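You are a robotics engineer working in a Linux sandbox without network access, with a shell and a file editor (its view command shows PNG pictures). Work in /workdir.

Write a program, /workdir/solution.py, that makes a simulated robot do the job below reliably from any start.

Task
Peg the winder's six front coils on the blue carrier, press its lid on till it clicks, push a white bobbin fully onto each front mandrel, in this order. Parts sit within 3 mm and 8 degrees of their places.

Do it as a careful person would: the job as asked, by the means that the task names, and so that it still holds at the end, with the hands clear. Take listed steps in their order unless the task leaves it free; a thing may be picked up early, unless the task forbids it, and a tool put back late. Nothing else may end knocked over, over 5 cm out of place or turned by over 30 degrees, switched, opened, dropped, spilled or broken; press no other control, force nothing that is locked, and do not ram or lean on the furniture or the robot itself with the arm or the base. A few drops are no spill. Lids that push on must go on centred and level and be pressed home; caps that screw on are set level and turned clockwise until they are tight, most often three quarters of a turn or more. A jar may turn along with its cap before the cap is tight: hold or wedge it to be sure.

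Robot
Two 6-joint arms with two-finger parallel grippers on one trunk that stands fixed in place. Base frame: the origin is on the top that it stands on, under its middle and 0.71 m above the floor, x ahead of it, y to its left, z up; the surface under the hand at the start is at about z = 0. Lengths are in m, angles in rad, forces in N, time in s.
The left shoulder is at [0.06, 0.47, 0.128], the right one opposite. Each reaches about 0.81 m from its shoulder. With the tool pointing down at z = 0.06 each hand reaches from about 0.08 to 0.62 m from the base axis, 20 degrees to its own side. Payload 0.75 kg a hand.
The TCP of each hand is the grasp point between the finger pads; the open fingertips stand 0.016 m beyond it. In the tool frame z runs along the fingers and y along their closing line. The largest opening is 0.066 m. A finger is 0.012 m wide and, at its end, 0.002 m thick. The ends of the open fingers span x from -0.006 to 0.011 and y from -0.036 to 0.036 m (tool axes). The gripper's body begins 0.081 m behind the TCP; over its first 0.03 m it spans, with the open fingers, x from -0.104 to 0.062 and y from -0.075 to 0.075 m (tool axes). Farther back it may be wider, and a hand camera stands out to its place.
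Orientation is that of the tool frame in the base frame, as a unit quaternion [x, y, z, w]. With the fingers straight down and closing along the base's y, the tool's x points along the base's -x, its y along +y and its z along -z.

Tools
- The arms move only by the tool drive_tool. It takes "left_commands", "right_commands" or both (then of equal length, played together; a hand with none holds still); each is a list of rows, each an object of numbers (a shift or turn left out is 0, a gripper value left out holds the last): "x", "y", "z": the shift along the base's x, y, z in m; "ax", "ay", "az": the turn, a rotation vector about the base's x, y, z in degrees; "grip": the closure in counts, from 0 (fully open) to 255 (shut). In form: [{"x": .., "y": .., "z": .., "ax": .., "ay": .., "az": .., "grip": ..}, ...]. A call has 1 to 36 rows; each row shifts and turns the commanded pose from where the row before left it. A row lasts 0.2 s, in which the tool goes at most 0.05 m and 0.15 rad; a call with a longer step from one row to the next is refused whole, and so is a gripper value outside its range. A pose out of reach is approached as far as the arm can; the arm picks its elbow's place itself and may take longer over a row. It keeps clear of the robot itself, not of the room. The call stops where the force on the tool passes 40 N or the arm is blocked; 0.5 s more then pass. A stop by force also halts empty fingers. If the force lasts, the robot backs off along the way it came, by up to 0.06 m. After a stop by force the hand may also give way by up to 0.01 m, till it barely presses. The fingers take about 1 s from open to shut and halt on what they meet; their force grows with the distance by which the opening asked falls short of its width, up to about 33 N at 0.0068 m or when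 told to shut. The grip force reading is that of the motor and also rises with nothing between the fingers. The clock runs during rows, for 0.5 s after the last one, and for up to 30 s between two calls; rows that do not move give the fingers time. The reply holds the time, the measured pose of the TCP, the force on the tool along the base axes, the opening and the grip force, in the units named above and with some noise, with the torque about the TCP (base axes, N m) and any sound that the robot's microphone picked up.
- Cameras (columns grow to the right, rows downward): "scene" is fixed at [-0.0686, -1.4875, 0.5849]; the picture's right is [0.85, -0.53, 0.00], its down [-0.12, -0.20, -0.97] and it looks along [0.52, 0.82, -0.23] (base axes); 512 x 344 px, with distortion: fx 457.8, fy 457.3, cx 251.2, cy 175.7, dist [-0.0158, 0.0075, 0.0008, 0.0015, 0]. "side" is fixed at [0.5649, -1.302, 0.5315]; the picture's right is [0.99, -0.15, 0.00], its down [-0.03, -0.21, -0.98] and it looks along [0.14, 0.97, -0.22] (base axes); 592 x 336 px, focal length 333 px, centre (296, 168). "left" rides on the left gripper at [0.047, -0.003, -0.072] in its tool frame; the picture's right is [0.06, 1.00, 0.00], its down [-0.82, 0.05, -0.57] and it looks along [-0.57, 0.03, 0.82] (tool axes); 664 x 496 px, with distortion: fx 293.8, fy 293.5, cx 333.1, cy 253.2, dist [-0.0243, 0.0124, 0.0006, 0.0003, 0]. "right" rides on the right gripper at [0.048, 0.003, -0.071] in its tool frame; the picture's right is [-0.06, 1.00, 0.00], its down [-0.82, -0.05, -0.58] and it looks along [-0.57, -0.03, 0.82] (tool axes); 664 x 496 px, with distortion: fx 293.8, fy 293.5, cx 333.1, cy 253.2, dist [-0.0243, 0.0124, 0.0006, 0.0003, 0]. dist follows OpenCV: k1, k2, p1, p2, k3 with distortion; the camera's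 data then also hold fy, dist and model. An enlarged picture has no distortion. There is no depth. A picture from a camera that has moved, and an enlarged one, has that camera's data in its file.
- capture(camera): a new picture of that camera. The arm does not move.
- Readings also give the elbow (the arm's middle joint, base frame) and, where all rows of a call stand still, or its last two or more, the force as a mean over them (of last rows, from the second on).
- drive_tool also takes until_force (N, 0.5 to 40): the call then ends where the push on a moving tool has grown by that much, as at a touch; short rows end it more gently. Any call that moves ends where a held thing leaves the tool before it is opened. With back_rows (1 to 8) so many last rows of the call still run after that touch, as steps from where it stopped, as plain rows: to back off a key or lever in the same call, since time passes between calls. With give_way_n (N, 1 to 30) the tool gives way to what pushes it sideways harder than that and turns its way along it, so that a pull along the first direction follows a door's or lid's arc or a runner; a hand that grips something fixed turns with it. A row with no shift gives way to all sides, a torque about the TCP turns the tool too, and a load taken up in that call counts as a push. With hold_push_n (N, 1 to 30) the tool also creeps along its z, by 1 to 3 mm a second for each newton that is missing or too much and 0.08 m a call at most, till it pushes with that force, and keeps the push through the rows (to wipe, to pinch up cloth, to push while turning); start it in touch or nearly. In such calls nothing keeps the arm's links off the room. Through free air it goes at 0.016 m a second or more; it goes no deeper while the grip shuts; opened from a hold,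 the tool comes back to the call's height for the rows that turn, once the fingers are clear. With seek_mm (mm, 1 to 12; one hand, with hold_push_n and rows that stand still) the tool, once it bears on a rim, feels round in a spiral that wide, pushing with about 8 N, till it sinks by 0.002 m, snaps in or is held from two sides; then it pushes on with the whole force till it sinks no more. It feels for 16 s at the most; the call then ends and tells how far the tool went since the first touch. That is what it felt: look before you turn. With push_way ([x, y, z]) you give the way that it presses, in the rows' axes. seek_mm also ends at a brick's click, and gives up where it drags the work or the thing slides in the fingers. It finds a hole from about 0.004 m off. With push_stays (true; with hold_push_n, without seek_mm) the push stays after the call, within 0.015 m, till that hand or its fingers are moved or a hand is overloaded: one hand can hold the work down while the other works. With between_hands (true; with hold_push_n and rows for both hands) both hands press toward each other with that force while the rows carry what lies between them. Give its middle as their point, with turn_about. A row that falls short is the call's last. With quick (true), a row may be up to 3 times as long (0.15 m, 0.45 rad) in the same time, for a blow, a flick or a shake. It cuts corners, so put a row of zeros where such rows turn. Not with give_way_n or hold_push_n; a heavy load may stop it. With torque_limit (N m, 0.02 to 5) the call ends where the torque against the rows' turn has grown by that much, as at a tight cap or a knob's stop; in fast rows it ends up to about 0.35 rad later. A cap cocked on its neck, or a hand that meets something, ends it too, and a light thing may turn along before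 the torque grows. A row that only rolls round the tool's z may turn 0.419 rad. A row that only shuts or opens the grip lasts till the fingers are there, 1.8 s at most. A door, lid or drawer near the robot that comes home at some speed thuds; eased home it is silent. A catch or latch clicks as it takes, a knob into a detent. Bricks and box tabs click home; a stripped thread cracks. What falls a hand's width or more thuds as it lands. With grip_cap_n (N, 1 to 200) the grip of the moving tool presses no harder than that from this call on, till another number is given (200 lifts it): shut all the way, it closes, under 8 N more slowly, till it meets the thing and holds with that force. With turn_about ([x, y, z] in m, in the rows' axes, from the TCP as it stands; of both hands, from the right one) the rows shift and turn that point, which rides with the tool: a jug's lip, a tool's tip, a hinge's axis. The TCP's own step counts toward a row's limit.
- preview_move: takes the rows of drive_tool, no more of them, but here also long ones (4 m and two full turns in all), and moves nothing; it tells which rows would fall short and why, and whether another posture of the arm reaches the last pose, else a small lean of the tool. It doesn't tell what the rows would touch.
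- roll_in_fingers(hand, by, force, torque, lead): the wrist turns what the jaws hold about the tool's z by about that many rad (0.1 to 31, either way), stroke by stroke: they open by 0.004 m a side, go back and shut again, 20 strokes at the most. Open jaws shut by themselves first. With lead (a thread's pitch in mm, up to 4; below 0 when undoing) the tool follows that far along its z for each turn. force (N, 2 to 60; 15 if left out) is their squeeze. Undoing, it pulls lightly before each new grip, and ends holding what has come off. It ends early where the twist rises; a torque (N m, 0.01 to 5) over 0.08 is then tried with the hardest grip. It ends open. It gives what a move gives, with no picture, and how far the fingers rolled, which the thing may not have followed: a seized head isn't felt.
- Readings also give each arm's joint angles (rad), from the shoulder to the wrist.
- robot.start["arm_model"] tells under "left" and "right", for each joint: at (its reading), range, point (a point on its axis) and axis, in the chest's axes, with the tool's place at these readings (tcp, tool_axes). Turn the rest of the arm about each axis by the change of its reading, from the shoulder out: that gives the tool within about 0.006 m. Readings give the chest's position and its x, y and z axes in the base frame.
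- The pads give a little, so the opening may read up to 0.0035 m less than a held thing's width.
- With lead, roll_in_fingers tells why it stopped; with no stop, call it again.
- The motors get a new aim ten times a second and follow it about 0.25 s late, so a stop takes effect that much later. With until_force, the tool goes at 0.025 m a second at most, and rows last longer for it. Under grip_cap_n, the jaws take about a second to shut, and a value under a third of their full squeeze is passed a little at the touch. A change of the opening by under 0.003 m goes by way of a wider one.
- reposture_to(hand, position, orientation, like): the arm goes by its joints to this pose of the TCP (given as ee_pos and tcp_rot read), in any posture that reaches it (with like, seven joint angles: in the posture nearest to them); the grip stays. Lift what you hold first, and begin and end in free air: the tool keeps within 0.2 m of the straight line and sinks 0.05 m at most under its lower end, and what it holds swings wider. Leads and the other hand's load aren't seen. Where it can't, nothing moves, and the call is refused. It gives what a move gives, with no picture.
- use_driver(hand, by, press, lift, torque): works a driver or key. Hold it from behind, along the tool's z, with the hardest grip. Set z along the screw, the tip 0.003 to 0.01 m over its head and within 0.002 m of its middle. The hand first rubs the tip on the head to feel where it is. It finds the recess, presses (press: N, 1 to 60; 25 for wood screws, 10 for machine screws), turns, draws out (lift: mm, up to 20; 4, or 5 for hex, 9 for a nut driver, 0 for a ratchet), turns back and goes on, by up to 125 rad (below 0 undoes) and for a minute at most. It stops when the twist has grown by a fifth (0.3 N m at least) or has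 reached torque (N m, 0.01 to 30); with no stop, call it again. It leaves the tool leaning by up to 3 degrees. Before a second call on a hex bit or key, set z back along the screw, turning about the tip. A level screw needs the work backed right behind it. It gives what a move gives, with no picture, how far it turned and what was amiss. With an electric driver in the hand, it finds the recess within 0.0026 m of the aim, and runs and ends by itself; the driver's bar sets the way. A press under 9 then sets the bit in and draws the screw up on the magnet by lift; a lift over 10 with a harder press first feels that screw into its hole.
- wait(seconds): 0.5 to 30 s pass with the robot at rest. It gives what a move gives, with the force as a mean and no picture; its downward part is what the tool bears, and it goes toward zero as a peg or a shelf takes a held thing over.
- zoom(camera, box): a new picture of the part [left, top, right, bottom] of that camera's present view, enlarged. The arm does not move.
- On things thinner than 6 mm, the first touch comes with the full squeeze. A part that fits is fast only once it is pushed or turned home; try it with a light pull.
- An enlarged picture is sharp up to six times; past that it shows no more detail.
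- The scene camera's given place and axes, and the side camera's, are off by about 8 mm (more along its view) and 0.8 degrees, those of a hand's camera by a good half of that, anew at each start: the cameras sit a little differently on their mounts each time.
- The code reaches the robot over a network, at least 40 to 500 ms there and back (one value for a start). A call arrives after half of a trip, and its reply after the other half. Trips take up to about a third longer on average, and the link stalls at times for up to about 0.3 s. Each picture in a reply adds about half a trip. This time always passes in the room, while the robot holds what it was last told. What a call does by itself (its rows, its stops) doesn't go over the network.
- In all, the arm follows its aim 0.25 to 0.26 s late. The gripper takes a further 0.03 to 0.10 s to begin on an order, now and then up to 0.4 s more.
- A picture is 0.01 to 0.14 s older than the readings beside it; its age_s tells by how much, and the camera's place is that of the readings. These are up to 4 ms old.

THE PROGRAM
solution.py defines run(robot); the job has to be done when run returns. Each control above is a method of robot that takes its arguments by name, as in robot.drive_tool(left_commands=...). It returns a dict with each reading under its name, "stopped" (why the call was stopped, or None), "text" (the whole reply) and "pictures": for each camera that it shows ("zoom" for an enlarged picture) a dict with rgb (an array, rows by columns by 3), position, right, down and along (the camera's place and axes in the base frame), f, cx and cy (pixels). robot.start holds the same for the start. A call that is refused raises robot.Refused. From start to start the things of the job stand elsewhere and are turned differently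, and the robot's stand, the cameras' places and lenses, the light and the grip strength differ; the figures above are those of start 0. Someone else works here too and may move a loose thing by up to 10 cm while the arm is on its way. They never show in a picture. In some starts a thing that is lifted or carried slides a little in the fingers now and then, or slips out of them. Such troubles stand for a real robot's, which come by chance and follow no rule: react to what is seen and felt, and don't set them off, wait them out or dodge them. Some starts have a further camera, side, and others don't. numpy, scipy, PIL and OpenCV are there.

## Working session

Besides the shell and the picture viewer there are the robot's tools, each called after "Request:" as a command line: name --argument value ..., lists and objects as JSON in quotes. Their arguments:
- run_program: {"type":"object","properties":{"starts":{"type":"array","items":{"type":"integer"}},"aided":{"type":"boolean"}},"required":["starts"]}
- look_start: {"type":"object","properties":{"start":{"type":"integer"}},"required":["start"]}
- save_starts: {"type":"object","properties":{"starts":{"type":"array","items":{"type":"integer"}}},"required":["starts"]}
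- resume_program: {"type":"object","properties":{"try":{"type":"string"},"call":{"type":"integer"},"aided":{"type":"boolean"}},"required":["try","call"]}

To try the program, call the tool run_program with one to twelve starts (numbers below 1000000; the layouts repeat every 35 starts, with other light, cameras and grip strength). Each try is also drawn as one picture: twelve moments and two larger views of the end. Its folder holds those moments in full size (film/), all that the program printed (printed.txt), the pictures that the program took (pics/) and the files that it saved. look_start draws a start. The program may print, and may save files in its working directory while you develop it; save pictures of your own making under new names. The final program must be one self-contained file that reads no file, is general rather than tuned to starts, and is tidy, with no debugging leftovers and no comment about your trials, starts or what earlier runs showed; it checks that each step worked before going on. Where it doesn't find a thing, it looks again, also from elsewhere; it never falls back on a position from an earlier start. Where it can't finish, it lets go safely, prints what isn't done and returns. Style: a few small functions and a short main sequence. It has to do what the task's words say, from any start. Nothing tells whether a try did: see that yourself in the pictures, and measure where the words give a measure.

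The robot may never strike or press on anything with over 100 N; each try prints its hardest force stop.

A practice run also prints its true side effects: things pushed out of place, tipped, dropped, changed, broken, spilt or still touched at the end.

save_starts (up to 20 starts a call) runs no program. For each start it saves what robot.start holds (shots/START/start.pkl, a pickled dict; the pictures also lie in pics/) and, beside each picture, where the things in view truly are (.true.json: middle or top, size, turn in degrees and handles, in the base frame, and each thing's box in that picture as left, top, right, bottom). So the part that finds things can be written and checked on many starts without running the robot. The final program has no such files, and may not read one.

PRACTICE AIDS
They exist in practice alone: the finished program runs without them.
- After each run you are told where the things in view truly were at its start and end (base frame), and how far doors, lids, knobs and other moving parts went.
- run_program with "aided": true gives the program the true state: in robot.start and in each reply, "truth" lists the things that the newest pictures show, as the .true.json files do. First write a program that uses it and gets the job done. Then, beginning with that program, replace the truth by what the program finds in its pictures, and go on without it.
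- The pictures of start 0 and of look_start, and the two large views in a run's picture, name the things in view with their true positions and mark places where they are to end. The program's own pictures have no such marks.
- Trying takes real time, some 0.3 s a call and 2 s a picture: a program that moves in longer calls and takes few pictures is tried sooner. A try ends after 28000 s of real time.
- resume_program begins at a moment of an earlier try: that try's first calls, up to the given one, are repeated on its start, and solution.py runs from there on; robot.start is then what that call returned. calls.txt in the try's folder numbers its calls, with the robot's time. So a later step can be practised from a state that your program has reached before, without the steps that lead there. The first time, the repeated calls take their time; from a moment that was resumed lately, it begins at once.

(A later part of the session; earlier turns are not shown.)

```bash
cd /workdir && ls && ls src tools runs && cat solution.py && cat tools/dbg.py
```

```text
old
pics
runs
shots
solution.py
src
start0
tools
runs:
002_start1
004_start0
005_start0
006_start0
007_start6
008_start1
008_start2
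008_start3
009_start3
010_start0
011_start0
012_start0
013_start0
013_start1
013_start2
013_start3
014_start105
014_start35
014_start420
014_start70
015_start0
015_start2
016_start0
016_start2
017_start100
017_start101
017_start102
017_start103
017_start104
017_start106
017_start107
017_start108
017_start109
017_start110
017_start111
017_start112
018_start0
018_start2

src:
__pycache__
geo.py
hand.py
job.py
models.py

tools:
__pycache__
ba.py
dbg.py
dev.py
exp.py
kin.py
lm.py
mont.py
pick.py
plot.py
rec.py
import sys; sys.path.insert(0,'/workdir/tools')
from dbg import *
def main(R):
    l,r=Hand(R,'left'),Hand(R,'right')
    sl=find_stations(l,2); rest(l); sr=find_stations(r,4)
    print('#',[T[:3,3]*1e3 for T in (sl[0],sr[0])])
    lid=park_lid(r,(.25,-.09)); rest(r)
    C=draw_carrier(l,(.25,.08))
    st=pull_coil(l,sl[1]); ll=l.lean
    hover(l,WORK_SPOT); C=peg_coil(l,handy(l,C),0,[]); rest(l)
    s2=pull_coil(r,sr[0]); lr=r.lean
    C=find(r,CARRIER,WORK_SPOT,[]); C=peg_coil(r,C,2,[0])
    take_bobbin(r,(.1,-.37)); mount_bobbin(r,s2,lr)
    take_bobbin(r,(.33,-.37)); put_down(r,BOBBIN,SWAP_SPOT); rest(r)
    take_bobbin(l,SWAP_SPOT); mount_bobbin(l,st,ll); rest(l)
    close_lid(r,LID_SPOT,C); r.view(C[:3,3],.15); rest(r)
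run=dev(main)
"""dev only: hooks that log looks and steps"""
from rec import *
import hand as H, job as J, functools
from job import *
S={'k':0,'R':None,'depth':0}
def say(*a): print('  '*S['depth']+' '.join(str(x) for x in a))
_loc=H.Hand.locate
def locate(self,view,shape,guess,radius,spins):
    T,sh=_loc(self,view,shape,guess,radius,spins); S['k']+=1
    name=[k.name for k in (COIL,CARRIER,LID,MANDREL) if k.shape is shape]; name=name[0] if name else 'x'
    keep('v%03d'%S['k'],draw(view,shape,inv(self.camera)@T))
    S['R'].log[-1].update(view=S['k'],kind_=name,camera=self.camera,found=T,guess=guess,share=sh,eye=self.eye,width=self.width,load=self.load,hand=self.name)
    say('look v%03d'%S['k'],name,'sh %.2f'%sh,mmdeg(gap(guess,T)),'at',T[:3,3]*1e3)
    return T,sh
H.Hand.locate=locate
def wrap(mod,name):
    f=getattr(mod,name)
    @functools.wraps(f)
    def g(*a,**k):
        R=S['R']; old=R.tag; R.tag=name; n=R.n
        if name not in QUIET: say('>',name,a[0].name[0] if a and hasattr(a[0],'name') else '',*[x.name for x in a[1:] if isinstance(x,Kind)],'call',n)
        S['depth']+=1
        try:
            r=f(*a,**k)
            if name in('slide','find_fingers'): say(name,'-> %.4f'%r)
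            if name=='approach': say('approach',R.n-n,'calls, miss',mmdeg(gap(a[1],a[0].pose)))
            if name=='sightings': say('sightings',[tuple(int(v*1e3) for v in T[:2,3]) for T in r],'tray %.3f'%a[0].tray)
            if name=='lean_for': say('lean',int(round(np.linalg.norm(turn_of(r[:3,:3]))/DEG)))
            if name=='regard_load': say('load',mmdeg(gap(np.eye(4),a[0].load)))
            return r
        except Trouble as e:
            if not hasattr(e,'told'): e.told=1; say('!! TROUBLE in',name,':',e)
            raise
        finally: S['depth']-=1; R.tag=old
    setattr(mod,name,g); globals()[name]=g
QUIET={'approach','sightings','lean_for','regard_load','find_fingers','hover','face','slide','touch_down','lift','let_go','rest'}
import inspect
for n,f in list(vars(J).items()):
    if inspect.isfunction(f) and f.__module__=='job' and list(inspect.signature(f).parameters)[:1] in (['hand'],['job'],['self']) and n not in('handy','top_view'): wrap(J,n)
for n in('approach','slide','find_fingers'): wrap(H.Hand,n)
def dev(main):
    def run(robot):
        R=S['R']=Rec(robot); out=sys.stdout; sys.stdout=open('log.txt','w',buffering=1)
        try: main(R)
        except Exception: traceback.print_exc(file=sys.stdout)
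        finally: sys.stdout=out
        R.save(); print(''.join([l for l in open('log.txt') if 'TROUBLE' in l or 'Error' in l or l.startswith('#')][-8:]))
    return run
```

```bash
cd /workdir && cat src/geo.py src/models.py
```

```text
from collections import namedtuple
from contextlib import suppress

import cv2
import numpy as np
from scipy.ndimage import gaussian_filter1d
from scipy.spatial import ConvexHull
from scipy.spatial.transform import Rotation

MM = 1e-3
DEG = np.pi / 180
EX, EY, EZ = np.eye(3)


# ---------------------------------------------------------------- poses (4 x 4 matrices)

def pose(at=(0, 0, 0), rot=np.eye(3)):
    T = np.eye(4)
    T[:3, :3], T[:3, 3] = rot, at
    return T


def turn(vector):
    return Rotation.from_rotvec(vector).as_matrix()


def turn_of(rot):
    return Rotation.from_matrix(rot).as_rotvec()


def inv(T):
    return pose(-T[:3, :3].T @ T[:3, 3], T[:3, :3].T)


def apply(T, points):
    return np.asarray(points) @ T[:3, :3].T + T[:3, 3]


def unit(v):
    return v / (np.linalg.norm(v, axis=-1, keepdims=True) + 1e-12)


def shifted(T, x=0.0, y=0.0, z=0.0):
    """T moved along its own axes."""
    return T @ pose((x, y, z))


def spun(T, angle):
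    """T turned about its own z."""
    return T @ pose(rot=turn(EZ * angle))


def gap(A, B):
    """Shift and turn from A to B, in A's axes."""
    D = inv(A) @ B
    return np.r_[D[:3, 3], turn_of(D[:3, :3])]


# ---------------------------------------------------------------- wire models of the things (mm)

def rect(half_x, half_y, z, x=0.0, y=0.0):
    return np.array([(x + i * half_x, y + j * half_y, z) for i, j in ((1, 1), (-1, 1), (-1, -1), (1, -1))], float)


def rounded(half_x, half_y, radius, z):
    corners = rect(half_x - radius, half_y - radius, z)
    return np.array([c + radius * np.array([np.cos(a), np.sin(a), 0]) for k, c in enumerate(corners)
                     for a in np.pi / 2 * (k + np.linspace(0, 1, 5))])


class Shape:
    """Short straight edge pieces, and convex solids that may hide them."""

    def __init__(self, piece):
        self.piece, self.ends, self.solids = piece, np.zeros((0, 2, 3)), []

    def lines(self, starts, stops):
        for a, b in zip(np.asarray(starts, float), np.asarray(stops, float)):
            marks = np.linspace(a, b, int(np.linalg.norm(b - a) / self.piece) + 2) * MM
            self.ends = np.concatenate([self.ends, np.stack([marks[:-1], marks[1:]], 1)])
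        return self

    def ring(self, points):
        return self.lines(points, np.roll(points, -1, 0))

    def solid(self, *rings):
        self.solids.append(np.unique(ConvexHull(np.vstack(rings) * MM).equations.round(8), axis=0))
        return self

    def block(self, low, high):
        return self.ring(low).ring(high).lines(low, high).solid(low, high)

    def hides(self, eye, points, grow=-0.05 * MM):
        """Which of the points can't be seen from the eye (both in the shape's axes)."""
        hidden = np.zeros(len(points), bool)
        for planes in self.solids:
            slope = (points - eye) @ planes[:, :3].T
            with np.errstate(divide="ignore", invalid="ignore"):
                t = (grow - planes[:, 3] - planes[:, :3] @ eye) / slope
            enter = np.where(slope < 0, t, 0).max(1)
            hidden |= enter < np.where(slope >= 0, t, 1).min(1).clip(max=1)
        return hidden


# ---------------------------------------------------------------- pictures and model fitting

class View:
    """A picture without distortion. Poses given to it are in the camera's axes."""

    def __init__(self, picture):
        self.f, self.centre = picture["f"], np.array([picture["cx"], picture["cy"]])
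        self.rgb = np.ascontiguousarray(picture["rgb"])
        self.size = np.array(self.rgb.shape[1::-1])
        if "dist" in picture:
            lens = np.array([[self.f, 0, self.centre[0]], [0, self.f, self.centre[1]], [0, 0, 1]])
            given = lens * [[1, 1, 1], [1, picture["fy"] / self.f, 1], [1, 1, 1]]
            maps = cv2.initUndistortRectifyMap(given, np.array(picture["dist"], float), None, lens,
                                               tuple(self.size), cv2.CV_32FC1)
            self.rgb = cv2.remap(self.rgb, *maps, cv2.INTER_CUBIC, borderMode=cv2.BORDER_REPLICATE)
        self.tone = np.sqrt(self.rgb.astype(np.float32) + 8)
        self.blockers = []

    def pixels(self, points):
        return points[..., :2] / np.maximum(points[..., 2:], 1e-3) * self.f + self.centre

    def rays(self, pixels):
        flat = (np.asarray(pixels, float) - self.centre) / self.f
        return np.concatenate([flat, np.ones(flat.shape[:-1] + (1,))], -1)

    def visible(self, shape, T):
        """The shape's edge pieces that show when it lies at T."""
        middle = shape.ends.mean(1)
        seen = apply(T, middle)
        ends = self.pixels(apply(T, shape.ends))
        keep = (seen[:, 2] > 0.01) & ((ends > 5) & (ends < self.size - 6)).all((1, 2))
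        keep &= np.linalg.norm(ends[:, 1] - ends[:, 0], axis=1) > 1
        keep &= ~shape.hides(inv(T)[:3, 3], middle)
        for other, place in self.blockers:
            keep &= ~other.hides(inv(place)[:3, 3], apply(inv(place), seen), grow=1.2 * MM)
        return shape.ends[keep]

    def edges(self, ends, reach):
        """For each piece (pixels): its normal, and how far along it the best edge lies, and how clear it is."""
        middle, half = ends.mean(1), (ends[:, 1] - ends[:, 0]) / 2
        normal = unit(half[:, ::-1] * [1, -1])
        steps = np.arange(-int(reach) - 4, int(reach) + 4.1, 0.5)
        grid = (middle[:, None, None] + normal[:, None, None] * steps[:, None, None]
                + half[:, None, None] * np.linspace(-0.8, 0.8, 7)[:, None]).astype(np.float32)
        strip = cv2.remap(self.tone, grid.reshape(len(ends), -1, 2), None, cv2.INTER_LINEAR,
                          borderMode=cv2.BORDER_REPLICATE).reshape(len(ends), len(steps), 7, 3).mean(2)
        slope = 2 * np.linalg.norm(gaussian_filter1d(strip, 1.8, axis=1, order=1), axis=2)
        left, mid, right = slope[:, :-2], slope[:, 1:-1], slope[:, 2:]
        place = steps[1:-1] + 0.25 * (left - right) / np.minimum(left - 2 * mid + right, -1e-6)
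        clear = np.where((mid > left) & (mid >= right), mid ** 2 / (mid ** 2 + 0.25 ** 2), 0)
        pick = np.arange(len(ends)), (clear * np.sqrt(mid) / (1 + (2 * steps[1:-1] / reach) ** 4)).argmax(1)
        return normal, np.where(clear[pick] > 0, place[pick], 0), clear[pick]

    def fit(self, shape, T, doubt, prior=None, reaches=(8, 6, 4, 3, 2, 2)):
        """Pull the shape onto the picture's edges. doubt: spread of shift and turn about the prior.

        Returns the pose and the share of the visible edges that were found."""
        prior = T if prior is None else prior
        share = 0.0
        for reach in reaches:
            ends = self.visible(shape, T)
            if len(ends) < 8:
                return T, 0.0
            points = ends.mean(1)
            normal, offset, clear = self.edges(self.pixels(apply(T, ends)), reach)
            target = self.pixels(apply(T, points)) + normal * offset[:, None]
            for _ in range(4):
                seen = apply(T, points)
                miss = ((target - self.pixels(seen)) * normal).sum(1)
                pull = np.c_[normal, -(normal * seen[:, :2]).sum(1) / seen[:, 2]] * self.f / seen[:, 2:] @ T[:3, :3]
                rows = np.c_[pull, np.cross(points, pull)]
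                weight = clear / (1 + (3 * miss / reach) ** 2) / (0.5 + reach / 4) ** 2
                step = np.linalg.solve((rows.T * weight) @ rows + np.diag(doubt ** -2.0),
                                       rows.T @ (weight * miss) + gap(T, prior) / doubt ** 2)
                T = T @ pose(step[:3], turn(step[3:]))
            share = np.mean((clear > 0.4) & (np.abs(miss) < 1.3))
        return T, share

    def edge_maps(self, shrink):
        """How clear an edge runs through each pixel, for eight directions of its normal."""
        small = cv2.GaussianBlur(cv2.resize(self.tone, None, fx=1 / shrink, fy=1 / shrink,
                                            interpolation=cv2.INTER_AREA), (0, 0), 0.7)
        gx, gy = (cv2.Sobel(small, cv2.CV_32F, i, 1 - i, scale=1 / 8) for i in (1, 0))
        across = [np.linalg.norm(gx * np.cos(a) + gy * np.sin(a), axis=2) for a in np.arange(8) * np.pi / 8]
        maps = []
        for k in range(8):
            strength = np.maximum(across[k] - 1.5 * across[k - 4], 0)
            strength = (strength / (strength + 0.25)).astype(np.float32)
            maps.append(cv2.GaussianBlur(strength, (0, 0), 0.6) - cv2.GaussianBlur(strength, (0, 0), 4))
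        return maps

    def search(self, shape, guesses, radius, shrink=2, keep=4):
        """Slide each guess over the picture, by up to radius (m). Returns the best poses, best first."""
        far = int(radius * self.f / guesses[0][2, 3] / shrink) + 1
        maps = [np.pad(m, far + 1) for m in self.edge_maps(shrink)]
        found = []
        for T in guesses:
            ends = self.pixels(apply(T, self.visible(shape, T)))
            if len(ends) < 8:
                continue
            run = ends[:, 1] - ends[:, 0]
            ways = np.rint(np.arctan2(-run[:, 0], run[:, 1]) * 8 / np.pi).astype(int) % 8
            spots = np.rint((ends.mean(1) + 0.5) / shrink - 0.5).astype(int) + 1
            score = sum(maps[k][v:v + 2 * far + 1, u:u + 2 * far + 1] for k, (u, v) in zip(ways, spots)) / len(ends)
            v, u = np.unravel_index(score.argmax(), score.shape)
            slide = np.array([u - far, v - far, 0]) * shrink * T[2, 3] / self.f
            found.append((score.max(), pose(slide) @ T))
        return [T for _, T in sorted(found, key=lambda item: -item[0])[:keep]]
from geo import *


# ---------------------------------------------------------------- the things
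# Each has its origin amid its top or outer face, z into it and y along its length.

def part_shape():
    """A coil or bobbin."""
    face = rounded(12, 13, 8.5, 0)
    shape = Shape(3.1).ring(face).solid(face, face + EZ).ring(face + 18 * EZ)
    return shape.ring(rect(5.35, 11.9, -0.06)).ring(rect(4.2, 4.2, -0.06)).solid(rect(5, 5, 1), rect(5, 5, 18))


def carrier_shape():
    """Its origin is level with the tops of the pegged coils."""
    shape = Shape(5).ring(rect(44.3, 70.3, 25.7)).ring(rect(45, 71, 29.5)).solid(rect(45, 71, 30), rect(44.5, 70.5, 25.7))
    deck = rect(39.8, 65.6, 25), rect(39.8, 65.6, 22), rect(38.3, 64, 19)
    shape.ring(deck[0]).ring(deck[1]).ring(deck[2]).solid(*deck)
    for x, y in PEGS:
        neck, tip = rect(3.7, 3.7, 6.5, x, y), rect(2.45, 2.45, 4, x, y)
        shape.block(rect(3.7, 3.7, 19, x, y), neck).ring(tip).solid(neck, tip)
    return shape


def mandrel_shape():
    """A bare mandrel on its holder, in the axes of a part that sits on it."""
    tip, neck, foot = rect(2.65, 2.65, 4), rect(3.93, 3.93, 6.5), rect(3.93, 3.93, 19)
    return Shape(2.5).ring(rect(11.7, 12, 19.3, 0.3)).ring(tip).ring(neck).lines(neck, foot).solid(tip, neck, foot)


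def lid_shape():
    return Shape(3).block(rect(6, 20, 0), rect(6, 20, 14))


def finger_shape(width):
    """The edges of both fingers: origin between their tips, in the tool's axes."""
    shape = Shape(3)
    for side in np.array([(1, 1, 1), (1, -1, 1)]):
        half = width / MM / 2 - 0.12
        near, far, outer = np.array([(4.78, half, 0), (-4.78, half, 0), (4.78, half + 2.8, 0)])
        shape.lines(np.array([near, far, outer]) * side,
                    np.array([far, far + (-8.8, 2.4, -25), outer + (5.35, 9.7, -25)]) * side)
    return shape


def finger_blocks(width):
    """The room that the fingers take up."""
    shape = Shape(3)
    for side in np.array([(1, 1, 1), (1, -1, 1)]):
        half = width / MM / 2
        shape.solid(rect(4.8, 1.4, 0, 0, half + 1.4) * side, rect(22, 11, -50, 0, half + 12) * side)
    return shape


def blue(r, g, b):
    return (b > 1.3 * g + 8) & (b > 1.6 * r)


def white(r, g, b):
    return (b > 1.75 * np.median(b[b > 0])) & (r > 0.7 * b)


def green(r, g, b):
    return (g > 1.7 * r + 10) & (g > 0.9 * b)


Kind = namedtuple("Kind", "name shape span width height colour outline")
PEGS = [(x, y) for y in (44, 0, -44) for x in (-21, 21)]
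PART, PART_ROOM = part_shape(), Shape(3).solid(rounded(12, 13, 8.5, 0), rounded(12, 13, 8.5, 19))
COIL = Kind("coil", PART, span=0.035, width=0.026, height=0.019, colour=None, outline=(0.026, 0.028))
BOBBIN = Kind("bobbin", PART, span=0.035, width=0.026, height=0.025, colour=white, outline=(0.026, 0.028))
CARRIER = Kind("carrier", carrier_shape(), span=0.11, width=0.0074, height=0.03, colour=blue, outline=(0.08, 0.125))
LID = Kind("lid", lid_shape(), span=0.1, width=0.04, height=0.047, colour=blue, outline=(0.016, 0.042))
MANDREL = Kind("mandrel", mandrel_shape(), span=0.04, width=None, height=None, colour=None, outline=None)
```

```bash
cd /workdir && cat src/hand.py
```

```text
from models import *


# ---------------------------------------------------------------- an arm with its gripper and camera

JOINTS = [0, 1, 3, 4, 5, 6]
STIFFNESS = np.array([72, 150, 170, 60, 110, 10])
WAIST_TORQUE = 4.3
TIPS = pose((0.0025, 0, 0.016))
STILL = np.zeros(6)


class Trouble(Exception):
    """A step did not work out."""


def twist(A, B):
    """Shift and turn from A to B, in the base's axes."""
    return np.r_[B[:3, 3] - A[:3, 3], turn_of(B[:3, :3] @ A[:3, :3].T)]


def camera_pose(picture):
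    u, _, v = np.linalg.svd(np.c_[picture["right"], picture["down"], picture["along"]])
    return pose(picture["position"], u @ v)


class Hand:
    """Its pose is that of the point between the fingertips; its load is the pose of the held thing from there."""

    def __init__(self, robot, name):
        self.robot, self.name, self.side = robot, name, 1 if name == "left" else -1
        self.model = robot.start["arm_model"][name]
        self.lean, self.slack, self.heard, self.load = np.eye(3), STILL, "", None
        self.note(robot.start)
        self.mount = inv(self.tcp) @ camera_pose(robot.start["pictures"][name])
        self.eye = inv(TIPS) @ self.mount

    def note(self, reply):
        value = lambda key: np.array(reply[f"{self.name}_{key}"], float)
        self.tcp = pose(value("ee_pos"), Rotation.from_quat(value("tcp_rot")).as_matrix())
        self.angles, self.force = value("joint angles")[JOINTS], value("wrist_force")
        self.width, self.stopped = float(value("width")), reply["stopped"]
        self.heard += reply["text"]

    @property
    def pose(self):
        read = self.tcp @ TIPS
        return pose(read[:3, 3], self.lean @ read[:3, :3])

    @property
    def camera(self):
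        return self.pose @ self.eye

    @property
    def held(self):
        return self.pose @ self.load

    def tcp_for(self, target):
        return pose(target[:3, 3], self.lean.T @ target[:3, :3]) @ inv(TIPS)

    def kinematics(self, angles):
        """The TCP's pose at these joint angles, and the Jacobian."""
        T, axes = np.eye(4), []
        for k, angle in zip(JOINTS, angles):
            point, axis = apply(T, self.model["point"][k]), T[:3, :3] @ unit(np.array(self.model["axis"][k]))
            rot = turn(axis * (angle - self.model["at"][k]))
            T = pose(point - rot @ point, rot) @ T
            axes.append((point, axis))
        T = T @ pose(self.model["tcp"])
        return T, np.array([np.r_[np.cross(axis, T[:3, 3] - point), axis] for point, axis in axes]).T

    def drive(self, steps, grip=None, **options):
        rows = [dict(zip(("x", "y", "z", "ax", "ay", "az"), map(float, np.r_[s[:3], s[3:] / DEG]))) for s in steps]
        if grip is not None:
            rows[0]["grip"] = float(np.clip(255 * (1 - grip / 0.066), 0, 255))
        self.note(self.robot.drive_tool(**{f"{self.name}_commands": rows}, **options))
        if self.stopped:
            self.slack = STILL

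    def grip(self, width):
        self.drive([STILL], grip=width)

    def move(self, ways, stride, **options):
        """Straight moves, one after the other. Joints that turn back are led through their friction's dead band."""
        steps, angles = [], self.angles
        for way in ways:
            count = int(max(np.linalg.norm(way[:3]) / stride, np.linalg.norm(way[3:]) / 0.11)) + 1
            for _ in range(count):
                J = self.kinematics(angles)[1]
                change, band = in_joints(J, way / count), dead_band(J)
                lead = J @ (band * (np.clip(self.slack + change * count / 3e-3, -1, 1) - self.slack))
                lead /= max(1, np.linalg.norm(lead[:3]) / 0.018, np.linalg.norm(lead[3:]) / 0.038)
                self.slack = self.slack + in_joints(J, lead) / band
                steps.append(way / count + lead)
                angles = angles + change
        for first in range(0, len(steps), 36):
            self.drive(steps[first:first + 36], **options)
            if self.stopped:
                break

    def travel(self, *targets, stride=0.03, **options):
        stops = [self.tcp] + [self.tcp_for(target) for target in targets]
        self.move([twist(a, b) for a, b in zip(stops, stops[1:])], stride, **options)
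        if self.stopped:
            raise Trouble(f"the {self.name} hand was stopped on its way")

    def push(self, way, stride=0.003, **options):
        """Shift the command. Returns how far the hand followed."""
        start = self.tcp[:3, 3]
        self.move([np.r_[way, 0, 0, 0]], stride, **options)
        return (self.tcp[:3, 3] - start) @ unit(way)

    def approach(self, target, axis, within=0.7 * MM, tries=6):
        """Run up to the target along the axis till the reading is on it, so that no joint has to turn back later."""
        J = self.kinematics(self.angles)[1]
        joints = in_joints(J, np.r_[axis * 0.008, 0, 0, 0])
        run = J @ (np.sign(joints) * np.maximum(np.abs(joints), 0.008))
        run[:3] += axis * max(0.008 - run[:3] @ axis, 0)
        for k in range(tries):
            self.move([twist(self.tcp, self.tcp_for(target)) * (1 if k < 2 else 0.7) - run, STILL, run], 0.02)
            miss = twist(self.pose, target)
            beside = np.linalg.norm(np.cross(miss[:3], axis))
            if beside < within and abs(miss[:3] @ axis) < 1.5 * MM and np.linalg.norm(miss[3:]) < 1.2 * DEG:
                break

    def spring(self, force):
        """How far the command must lead the soft arm to press with that force. The weak waist is spared."""
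        here, J = self.kinematics(self.angles)
        waist = J[:3, 0] @ force
        force = force + EY * (np.clip(waist, -WAIST_TORQUE, WAIST_TORQUE) - waist) / J[1, 0]
        return twist(here, self.kinematics(self.angles + J[:3].T @ force / STIFFNESS)[0])

    def slide(self, axis, length, force, most):
        """Force a tight thing along the axis, by that length or till the most force fails. Returns how far it went."""
        start, lead, sent = self.tcp[:3, 3], self.spring(force), 0.002
        done = lambda: (self.tcp[:3, 3] - start) @ axis
        self.push(axis * sent)
        self.drive([lead / 4] * 4 + [STILL])
        while done() < length and -self.force @ axis < most and sent < length + 0.03 and not self.stopped:
            self.push(axis * 0.002)
            sent += 0.002
        went = done()
        if went < length and not self.stopped:
            self.drive([(np.r_[axis * (went - sent), 0, 0, 0] - lead) / 4] * 4 + [STILL])
        return went

    def view(self, middle=None, span=0.0):
        """A picture of the hand's camera; with a middle, enlarged to about that span (m) around it."""
        if middle is None:
            picture = self.robot.capture(camera=self.name)["pictures"][self.name]
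        else:
            lens, seen = self.robot.start["pictures"][self.name], apply(inv(self.camera), middle)
            size = np.array(lens["rgb"].shape[1::-1])
            half = size / 2 * np.clip(span * lens["f"] / seen[2] / size[1], 0.17, 0.95)
            spot = np.clip(seen[:2] / seen[2] * lens["f"] + (lens["cx"], lens["cy"]), half, size - half)
            box = [int(v) for v in np.r_[spot - half, spot + half]]
            picture = self.robot.zoom(camera=self.name, box=box)["pictures"]["zoom"]
        self.tcp = camera_pose(picture) @ inv(self.mount)
        view = View(picture)
        view.blockers = [(finger_blocks(self.width), inv(self.eye))]
        return view

    def find_fingers(self):
        """Learn where the camera sits, as seen from the fingertips. Returns the share of their edges that showed."""
        view, shape, guess = self.view(self.pose[:3, 3], 0.065), finger_shape(self.width), inv(self.eye)
        view.blockers = []
        guesses = [pose(guess[:3, 3] * k, guess[:3, :3]) for k in np.arange(0.86, 1.15, 0.015)]
        fits = [view.fit(shape, T, np.r_[[0.01] * 3, [0.004] * 3]) for T in view.search(shape, guesses, 0.015)]
        T, share = max(fits, key=lambda fit: fit[1])
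        self.eye = inv(T)
        return share

    def locate(self, view, shape, guess, radius, spins):
        """The pose of a shape near its guessed pose, and the share of its edges that showed."""
        T = inv(self.camera) @ guess
        steps = int(min(radius / T[2, 3], 0.3) / 0.04)
        guesses = [spun(pose(T[:3, 3] * (1 + 0.04 * k), T[:3, :3]), a * DEG)
                   for k in range(-steps, steps + 1) for a in spins]
        doubt = np.r_[[0.01] * 3, [3 * DEG] * 2, 5 * DEG]
        fits = [view.fit(shape, T, doubt) for T in view.search(shape, guesses, radius, shrink=3)]
        T, share = max(fits, key=lambda fit: fit[1], default=(T, 0))
        return self.camera @ T, share

    def look(self, kind, guess, radius, spins=(0,), parts=(), middle=None, least=0.55):
        """The pose of a thing within the radius of its guessed pose; the parts may hide some of it."""
        view = self.view(guess[:3, 3] if middle is None else middle, kind.span + 2 * radius)
        view.blockers += [(PART_ROOM, inv(self.camera) @ T) for T in parts]
        found, share = self.locate(view, kind.shape, guess, radius, spins)
        if share < least:
            raise Trouble(f"the {kind.name} was not seen where it was expected")
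        return found

    def level(self, seen, axes=None):
        """Correct the hand's lean so that the seen thing stands upright, or gets these axes. Returns its pose."""
        fix = turn(np.cross(seen[:3, 2], -EZ)) if axes is None else axes @ seen[:3, :3].T
        self.lean, tips = fix @ self.lean, self.pose[:3, 3]
        return pose(tips - fix @ tips, fix) @ seen


def in_joints(J, step):
    return np.linalg.solve(J.T @ J + 1e-5 * np.eye(6), J.T @ step)


def dead_band(J):
    """How far each joint trails its command. The shoulder's friction grows with the arm's reach."""
    lever = abs(J[2, 1] - 0.12 * np.cross(J[3:, 1], J[3:, 5])[2])
    return np.array([4.7, 28 * lever + 0.1, 8.5, 3, 2.7, 5.5]) * 1e-3
```

```bash
cd /workdir && cat src/job.py
```

```text
from hand import *


# ---------------------------------------------------------------- the bench

def tool(tilt, yaw=0.0):
    """The axes of a tool that is tilted forward from straight down, and then turned about the vertical (degrees)."""
    return turn(EZ * yaw * DEG) @ turn(EY * (180 - tilt) * DEG)


DOWN, AHEAD = tool(0), tool(90)
PITCH, ROW_HEIGHT = 0.1, 0.227
TRAY_AHEAD, TRAY_LOW, TRAY_TOP = 0.0885, 0.072, 0.087
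WORK_SPOT, LID_SPOT, SWAP_SPOT = np.array([0.2, 0.03]), np.array([0.1, -0.2]), np.array([0.15, -0.07])
GRIP_DEPTH = 0.011
SPINS = (-6, -3, 0, 3, 6)


def place(T):
    return T[:2, 3]


def apart(a, b):
    return np.linalg.norm(np.subtract(a, b))


def moved(T, way):
    return pose(way) @ T


def rest(hand):
    """Take the hand back to its own side, out of the other one's way."""
    hand.lean = np.eye(3)
    hand.travel(pose([0.24, hand.pose[1, 3], 0.24], tool(30)), pose([0.24, 0.37 * hand.side, 0.3], tool(30)))


def hover(hand, spot, height=0.15):
    """Point the hand at a spot on the table from above, short of the winder."""
    x = min(spot[0], hand.front - 0.16)
    y = hand.side * max(hand.side * spot[1], -0.04)
    hand.travel(pose([x, y, height], tool(np.arctan2(spot[0] - x, height) / DEG)))


def face(hand, station, back=0.06, up=0.0, grip=None):
    """Bring the hand level in front of a station."""
    target = shifted(station, x=-up, z=-back)
    ways = [] if hand.pose[0, 2] > 0.9 else [pose([station[0, 3] - 0.13, target[1, 3], 0.22], tool(45))]
    hand.travel(*ways, target, grip=grip)


# ---------------------------------------------------------------- finding things

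def find_stations(hand, count):
    """The poses of so many front coils, from the hand's own end of the row inward."""
    for y in (0.1, 0.05, 0.15) if hand.side > 0 else (-0.37, -0.32, -0.27):
        guess = pose([0.415, y, ROW_HEIGHT], AHEAD)
        face(hand, guess, back=0.105, up=0.022, grip=0.045)
        with suppress(Trouble):
            if hand.find_fingers() < 0.8:
                continue
            coil = hand.look(COIL, guess, 0.06, SPINS, least=0.7)
            break
    else:
        raise Trouble("the winder's coils were not found")
    with suppress(Trouble):
        for _ in range(6):
            coil = hand.level(coil, AHEAD)
            face(hand, coil, back=0.075, up=0.022)
            coil = hand.level(hand.look(COIL, coil, 0.01, SPINS), AHEAD)
            coil = hand.look(COIL, shifted(coil, y=hand.side * PITCH), 0.012, least=0.65)
    hand.front = coil[0, 3]
    return [shifted(coil, y=-hand.side * PITCH * k) for k in range(count)]


def top_view(hand, view, height):
    """The picture's colours on a level grid at that height, and the grid's x and y."""
    grid = np.stack(np.meshgrid(np.arange(0.03, 0.46, 0.002), np.arange(-0.58, 0.22, 0.002), [height], indexing="ij"), -1)
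    pixels = view.pixels(apply(inv(hand.camera), grid[:, :, 0])).astype(np.float32)
    return np.moveaxis(cv2.remap(view.rgb, pixels, None, cv2.INTER_LINEAR), 2, 0).astype(float), grid[:, :, 0, :2]


def sightings(hand, kind):
    """Rough poses of the patches on the table that have the kind's colour and size. Also notes the tray's edge."""
    view = hand.view()
    colours, grid = top_view(hand, view, TRAY_TOP)
    tray = grid[green(*colours), 0]
    hand.tray = np.percentile(tray, 1) if len(tray) > 100 else hand.front - TRAY_AHEAD
    colours, grid = top_view(hand, view, kind.height)
    mask = cv2.morphologyEx(kind.colour(*colours).astype(np.uint8), cv2.MORPH_CLOSE, np.ones((4, 4)))
    count, labels = cv2.connectedComponents(mask)
    found = []
    for label in range(1, count):
        middle, size, angle = cv2.minAreaRect(grid[labels == label].astype(np.float32) / MM)
        ratio = np.sort(size) * MM / kind.outline
        if ((ratio > 0.55) & (ratio < 1.5)).all():
            found.append(pose(np.r_[np.array(middle) * MM, kind.height], tool(0, angle + 90 * (size[0] > size[1]))))
    return found


def handy(hand, thing):
    """The same thing, turned by half a turn if that suits the hand's wrist better."""
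    return thing if thing[:3, 1] @ tool(0, -20 * hand.side)[:, 1] > 0 else spun(thing, np.pi)


def find(hand, kind, near, parts=()):
    """The pose of the thing of that kind that stands nearest to a spot."""
    spins = range(0, 180, 10) if kind.shape is PART else SPINS
    lookouts = [(near, 0.15)] + [((x, near[1] + y), 0.24) for y in (0, 0.12, -0.12) for x in (0.16, 0.3)]
    for spot, height in lookouts:
        hand.lean = np.eye(3)
        hover(hand, spot, height)
        seen = sorted(sightings(hand, kind), key=lambda T: apart(place(T), near))
        if seen and (height > 0.15 or apart(place(seen[0]), spot) > 0.04):
            hover(hand, place(seen[0]))
            seen = sorted(sightings(hand, kind), key=lambda T: apart(place(T), place(seen[0])))
        for guess in seen[:3]:
            with suppress(Trouble):
                return handy(hand, hand.level(hand.look(kind, guess, 0.015, spins, parts)))
    raise Trouble(f"the {kind.name} was not found")


# ---------------------------------------------------------------- taking and leaving things

def lean_for(hand, spot, opening):
    """The least tilt about its closing line at which the hand reaches a spot without touching the tray."""
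    back = np.arange(0, 0.1, 0.002)
    edges = np.vstack([np.c_[i * (0.0048 + 0.35 * back), j * (opening / 2 + 0.0028 + 0.39 * back), -back]
                       for i in (1, -1) for j in (1, -1)])
    for tilt in range(0, 61, 10):
        lean = pose(rot=turn(-EY * tilt * DEG))
        x, _, z = apply(shifted(spot, z=GRIP_DEPTH) @ lean, edges).T
        if not ((x > hand.tray - 0.008) & (z > TRAY_LOW - 0.005) & (z < TRAY_TOP + 0.005)).any():
            return lean
    raise Trouble("a thing lies too far under the tray")


def grab(hand, kind, thing, hold=np.eye(4), lean=np.eye(4), parts=()):
    """Close the fingers on a thing that has just been seen, at the given place of it. Returns the thing's pose."""
    aim = lambda back: shifted(shifted(thing @ hold, z=GRIP_DEPTH) @ lean, z=-back)
    hand.travel(aim(0.06), aim(0.04), grip=kind.width + 0.009)
    seen = hand.look(kind, thing, 0.008, (-3, 0, 3), parts)
    thing = hand.level(seen, AHEAD if thing[0, 2] > 0.9 else None)
    axis = aim(0)[:3, 2]
    hand.approach(aim(GRIP_DEPTH + 0.005), axis, within=MM)
    hand.push(axis * ((aim(0) - hand.pose)[:3, 3] @ axis))
    if np.linalg.norm(gap(hand.pose, aim(0))[:3]) > 0.004:
        raise Trouble(f"the fingers did not get round the {kind.name}")
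    hand.grip(0)
    if abs(hand.width - (kind.width - 0.002)) > 0.004:
        raise Trouble(f"the fingers missed the {kind.name}")
    hand.load = inv(hand.pose) @ thing
    return thing


def let_go(hand, kind):
    """Open the fingers and draw them back."""
    hand.grip(kind.width + 0.009)
    hand.load = None
    hand.push(-hand.pose[:3, 2] * 0.035, stride=0.007)


def lift(hand):
    """Raise the hand from the table, first drawing it out from the tray."""
    out = min(hand.tray - 0.065 - hand.pose[0, 3], 0)
    hand.travel(moved(hand.pose, EZ * 0.018), stride=0.006)
    hand.travel(moved(hand.pose, EX * out), moved(hand.pose, EX * out + EZ * 0.06))


def touch_down(hand):
    """Lower what the hand holds till it stands on the table."""
    hand.push(-EZ * 0.005)
    hand.push(-EZ * 0.045, stride=0.002, until_force=5)


def put_down(hand, kind, spot):
    """Stand the held thing on the table. Returns its pose."""
    there = pose(np.r_[spot, kind.height + 0.02], DOWN)
    hand.travel(moved(there, EZ * 0.06) @ inv(hand.load), there @ inv(hand.load))
    touch_down(hand)
    there = hand.held
    let_go(hand, kind)
    return there


def regard_load(hand, kind):
    """See how the thing sits in the fingers."""
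    hand.load = inv(hand.pose) @ hand.look(kind, hand.held, 0.005)


# ---------------------------------------------------------------- the steps of the job

def seats(carrier):
    return [shifted(carrier, x * MM, y * MM) for x, y in PEGS]


def park_lid(hand, near):
    lid = find(hand, LID, near)
    grab(hand, LID, lid, lean=lean_for(hand, lid, LID.width + 0.009))
    lift(hand)
    regard_load(hand, LID)
    return put_down(hand, LID, LID_SPOT)


def draw_carrier(hand, near):
    """Slide the carrier, by one of its pegs, to where both hands reach it."""
    carrier = find(hand, CARRIER, near)
    peg = shifted(min(seats(carrier), key=lambda T: place(T) @ (2, 1)), z=0.004)
    peg = max((spun(peg, k * np.pi / 2) for k in range(4)), key=lambda T: T[1, 1])
    carrier = grab(hand, CARRIER, carrier, inv(carrier) @ peg, lean_for(hand, peg, CARRIER.width + 0.009))
    hand.push(np.r_[WORK_SPOT - place(carrier), 0], stride=0.008)
    touch_down(hand)
    carrier = hand.held
    let_go(hand, CARRIER)
    return carrier


def pull_coil(hand, station):
    """Draw a coil off its mandrel, bearing down so that the turret stays put. Returns the station as seen."""
    face(hand, station, grip=0.045)
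    station = grab(hand, COIL, hand.level(hand.look(COIL, station, 0.025, SPINS), AHEAD))
    if hand.slide(-EX, 0.017, force=np.array([-13, 0, -4]), most=32) < 0.017:
        raise Trouble("a coil did not come off")
    face(hand, station)
    return station


def peg_coil(hand, carrier, number, filled):
    """Put the held coil on a peg. Returns the carrier's pose."""
    def view_carrier(radius, spins):
        middle = seats(carrier)[number][:3, 3] - (0.015, 0, 0.01)
        parts = [hand.held] + [seats(carrier)[k] for k in filled]
        return hand.level(hand.look(CARRIER, carrier, radius, spins, parts, middle))

    over = lambda height: shifted(handy(hand, seats(carrier)[number]), z=-height) @ inv(hand.load)
    hand.travel(over(0.06))
    carrier = view_carrier(0.02, SPINS)
    hand.travel(over(0.027))
    regard_load(hand, COIL)
    carrier = view_carrier(0.004, (0,))
    hand.approach(over(0.0185), -EZ)
    if hand.push(-EZ * 0.012) < 0.008:
        raise Trouble("a coil did not go onto its peg")
    hand.push(-EZ * (gap(hand.pose, over(0))[2] + 0.002))
    let_go(hand, COIL)
    hand.look(COIL, seats(carrier)[number], 0.004)
    return carrier


def close_lid(hand, near, carrier):
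    lid = find(hand, LID, near)
    grab(hand, LID, lid)
    lift(hand)
    over = lambda height: shifted(handy(hand, carrier), z=-0.022 - height) @ inv(hand.load)
    hand.travel(over(0.06))
    regard_load(hand, LID)
    carrier = hand.level(hand.look(CARRIER, carrier, 0.02, SPINS, seats(carrier), least=0.3))
    hand.travel(over(0.02))
    regard_load(hand, LID)
    carrier = hand.level(hand.look(CARRIER, carrier, 0.005, (0,), seats(carrier), least=0.3))
    hand.approach(over(0.01), -EZ)
    hand.push(-EZ * 0.01)
    hand.slide(-EZ, 0.02, force=-EZ * 10, most=30)
    let_go(hand, LID)


def take_bobbin(hand, near):
    bobbin = find(hand, BOBBIN, near)
    grab(hand, BOBBIN, bobbin, lean=lean_for(hand, bobbin, BOBBIN.width + 0.009))
    lift(hand)
    regard_load(hand, BOBBIN)


def mount_bobbin(hand, station, lean):
    """Push the held bobbin home on a station's mandrel."""
    before = lambda back, up: shifted(station, x=-up, z=-back) @ inv(hand.load)
    hand.lean = lean
    face(hand, station, back=0.065, up=0.02)
    regard_load(hand, BOBBIN)
    for back, up, radius in (0.04, 0.02, 0.008), (0.02, 0.017, 0.003):
        hand.travel(before(back, up))
        seen = shifted(hand.look(MANDREL, station, radius, parts=[hand.held], least=0.45), z=0.01)[:3, 3]
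        eye = hand.camera[:3, 3]
        station = pose(eye + (seen - eye) * (station[0, 3] + 0.01 - eye[0]) / (seen - eye)[0] - EX * 0.01, AHEAD)
    hand.approach(before(0.017, 0), EX)
    hand.push(EX * 0.007)
    hand.slide(EX, 0.025, force=EX * 12, most=23)
    if gap(station, hand.held)[2] < -0.006:
        raise Trouble("a bobbin did not go onto its mandrel")
    let_go(hand, BOBBIN)
    hand.look(BOBBIN, station, 0.006)
    face(hand, station)
```

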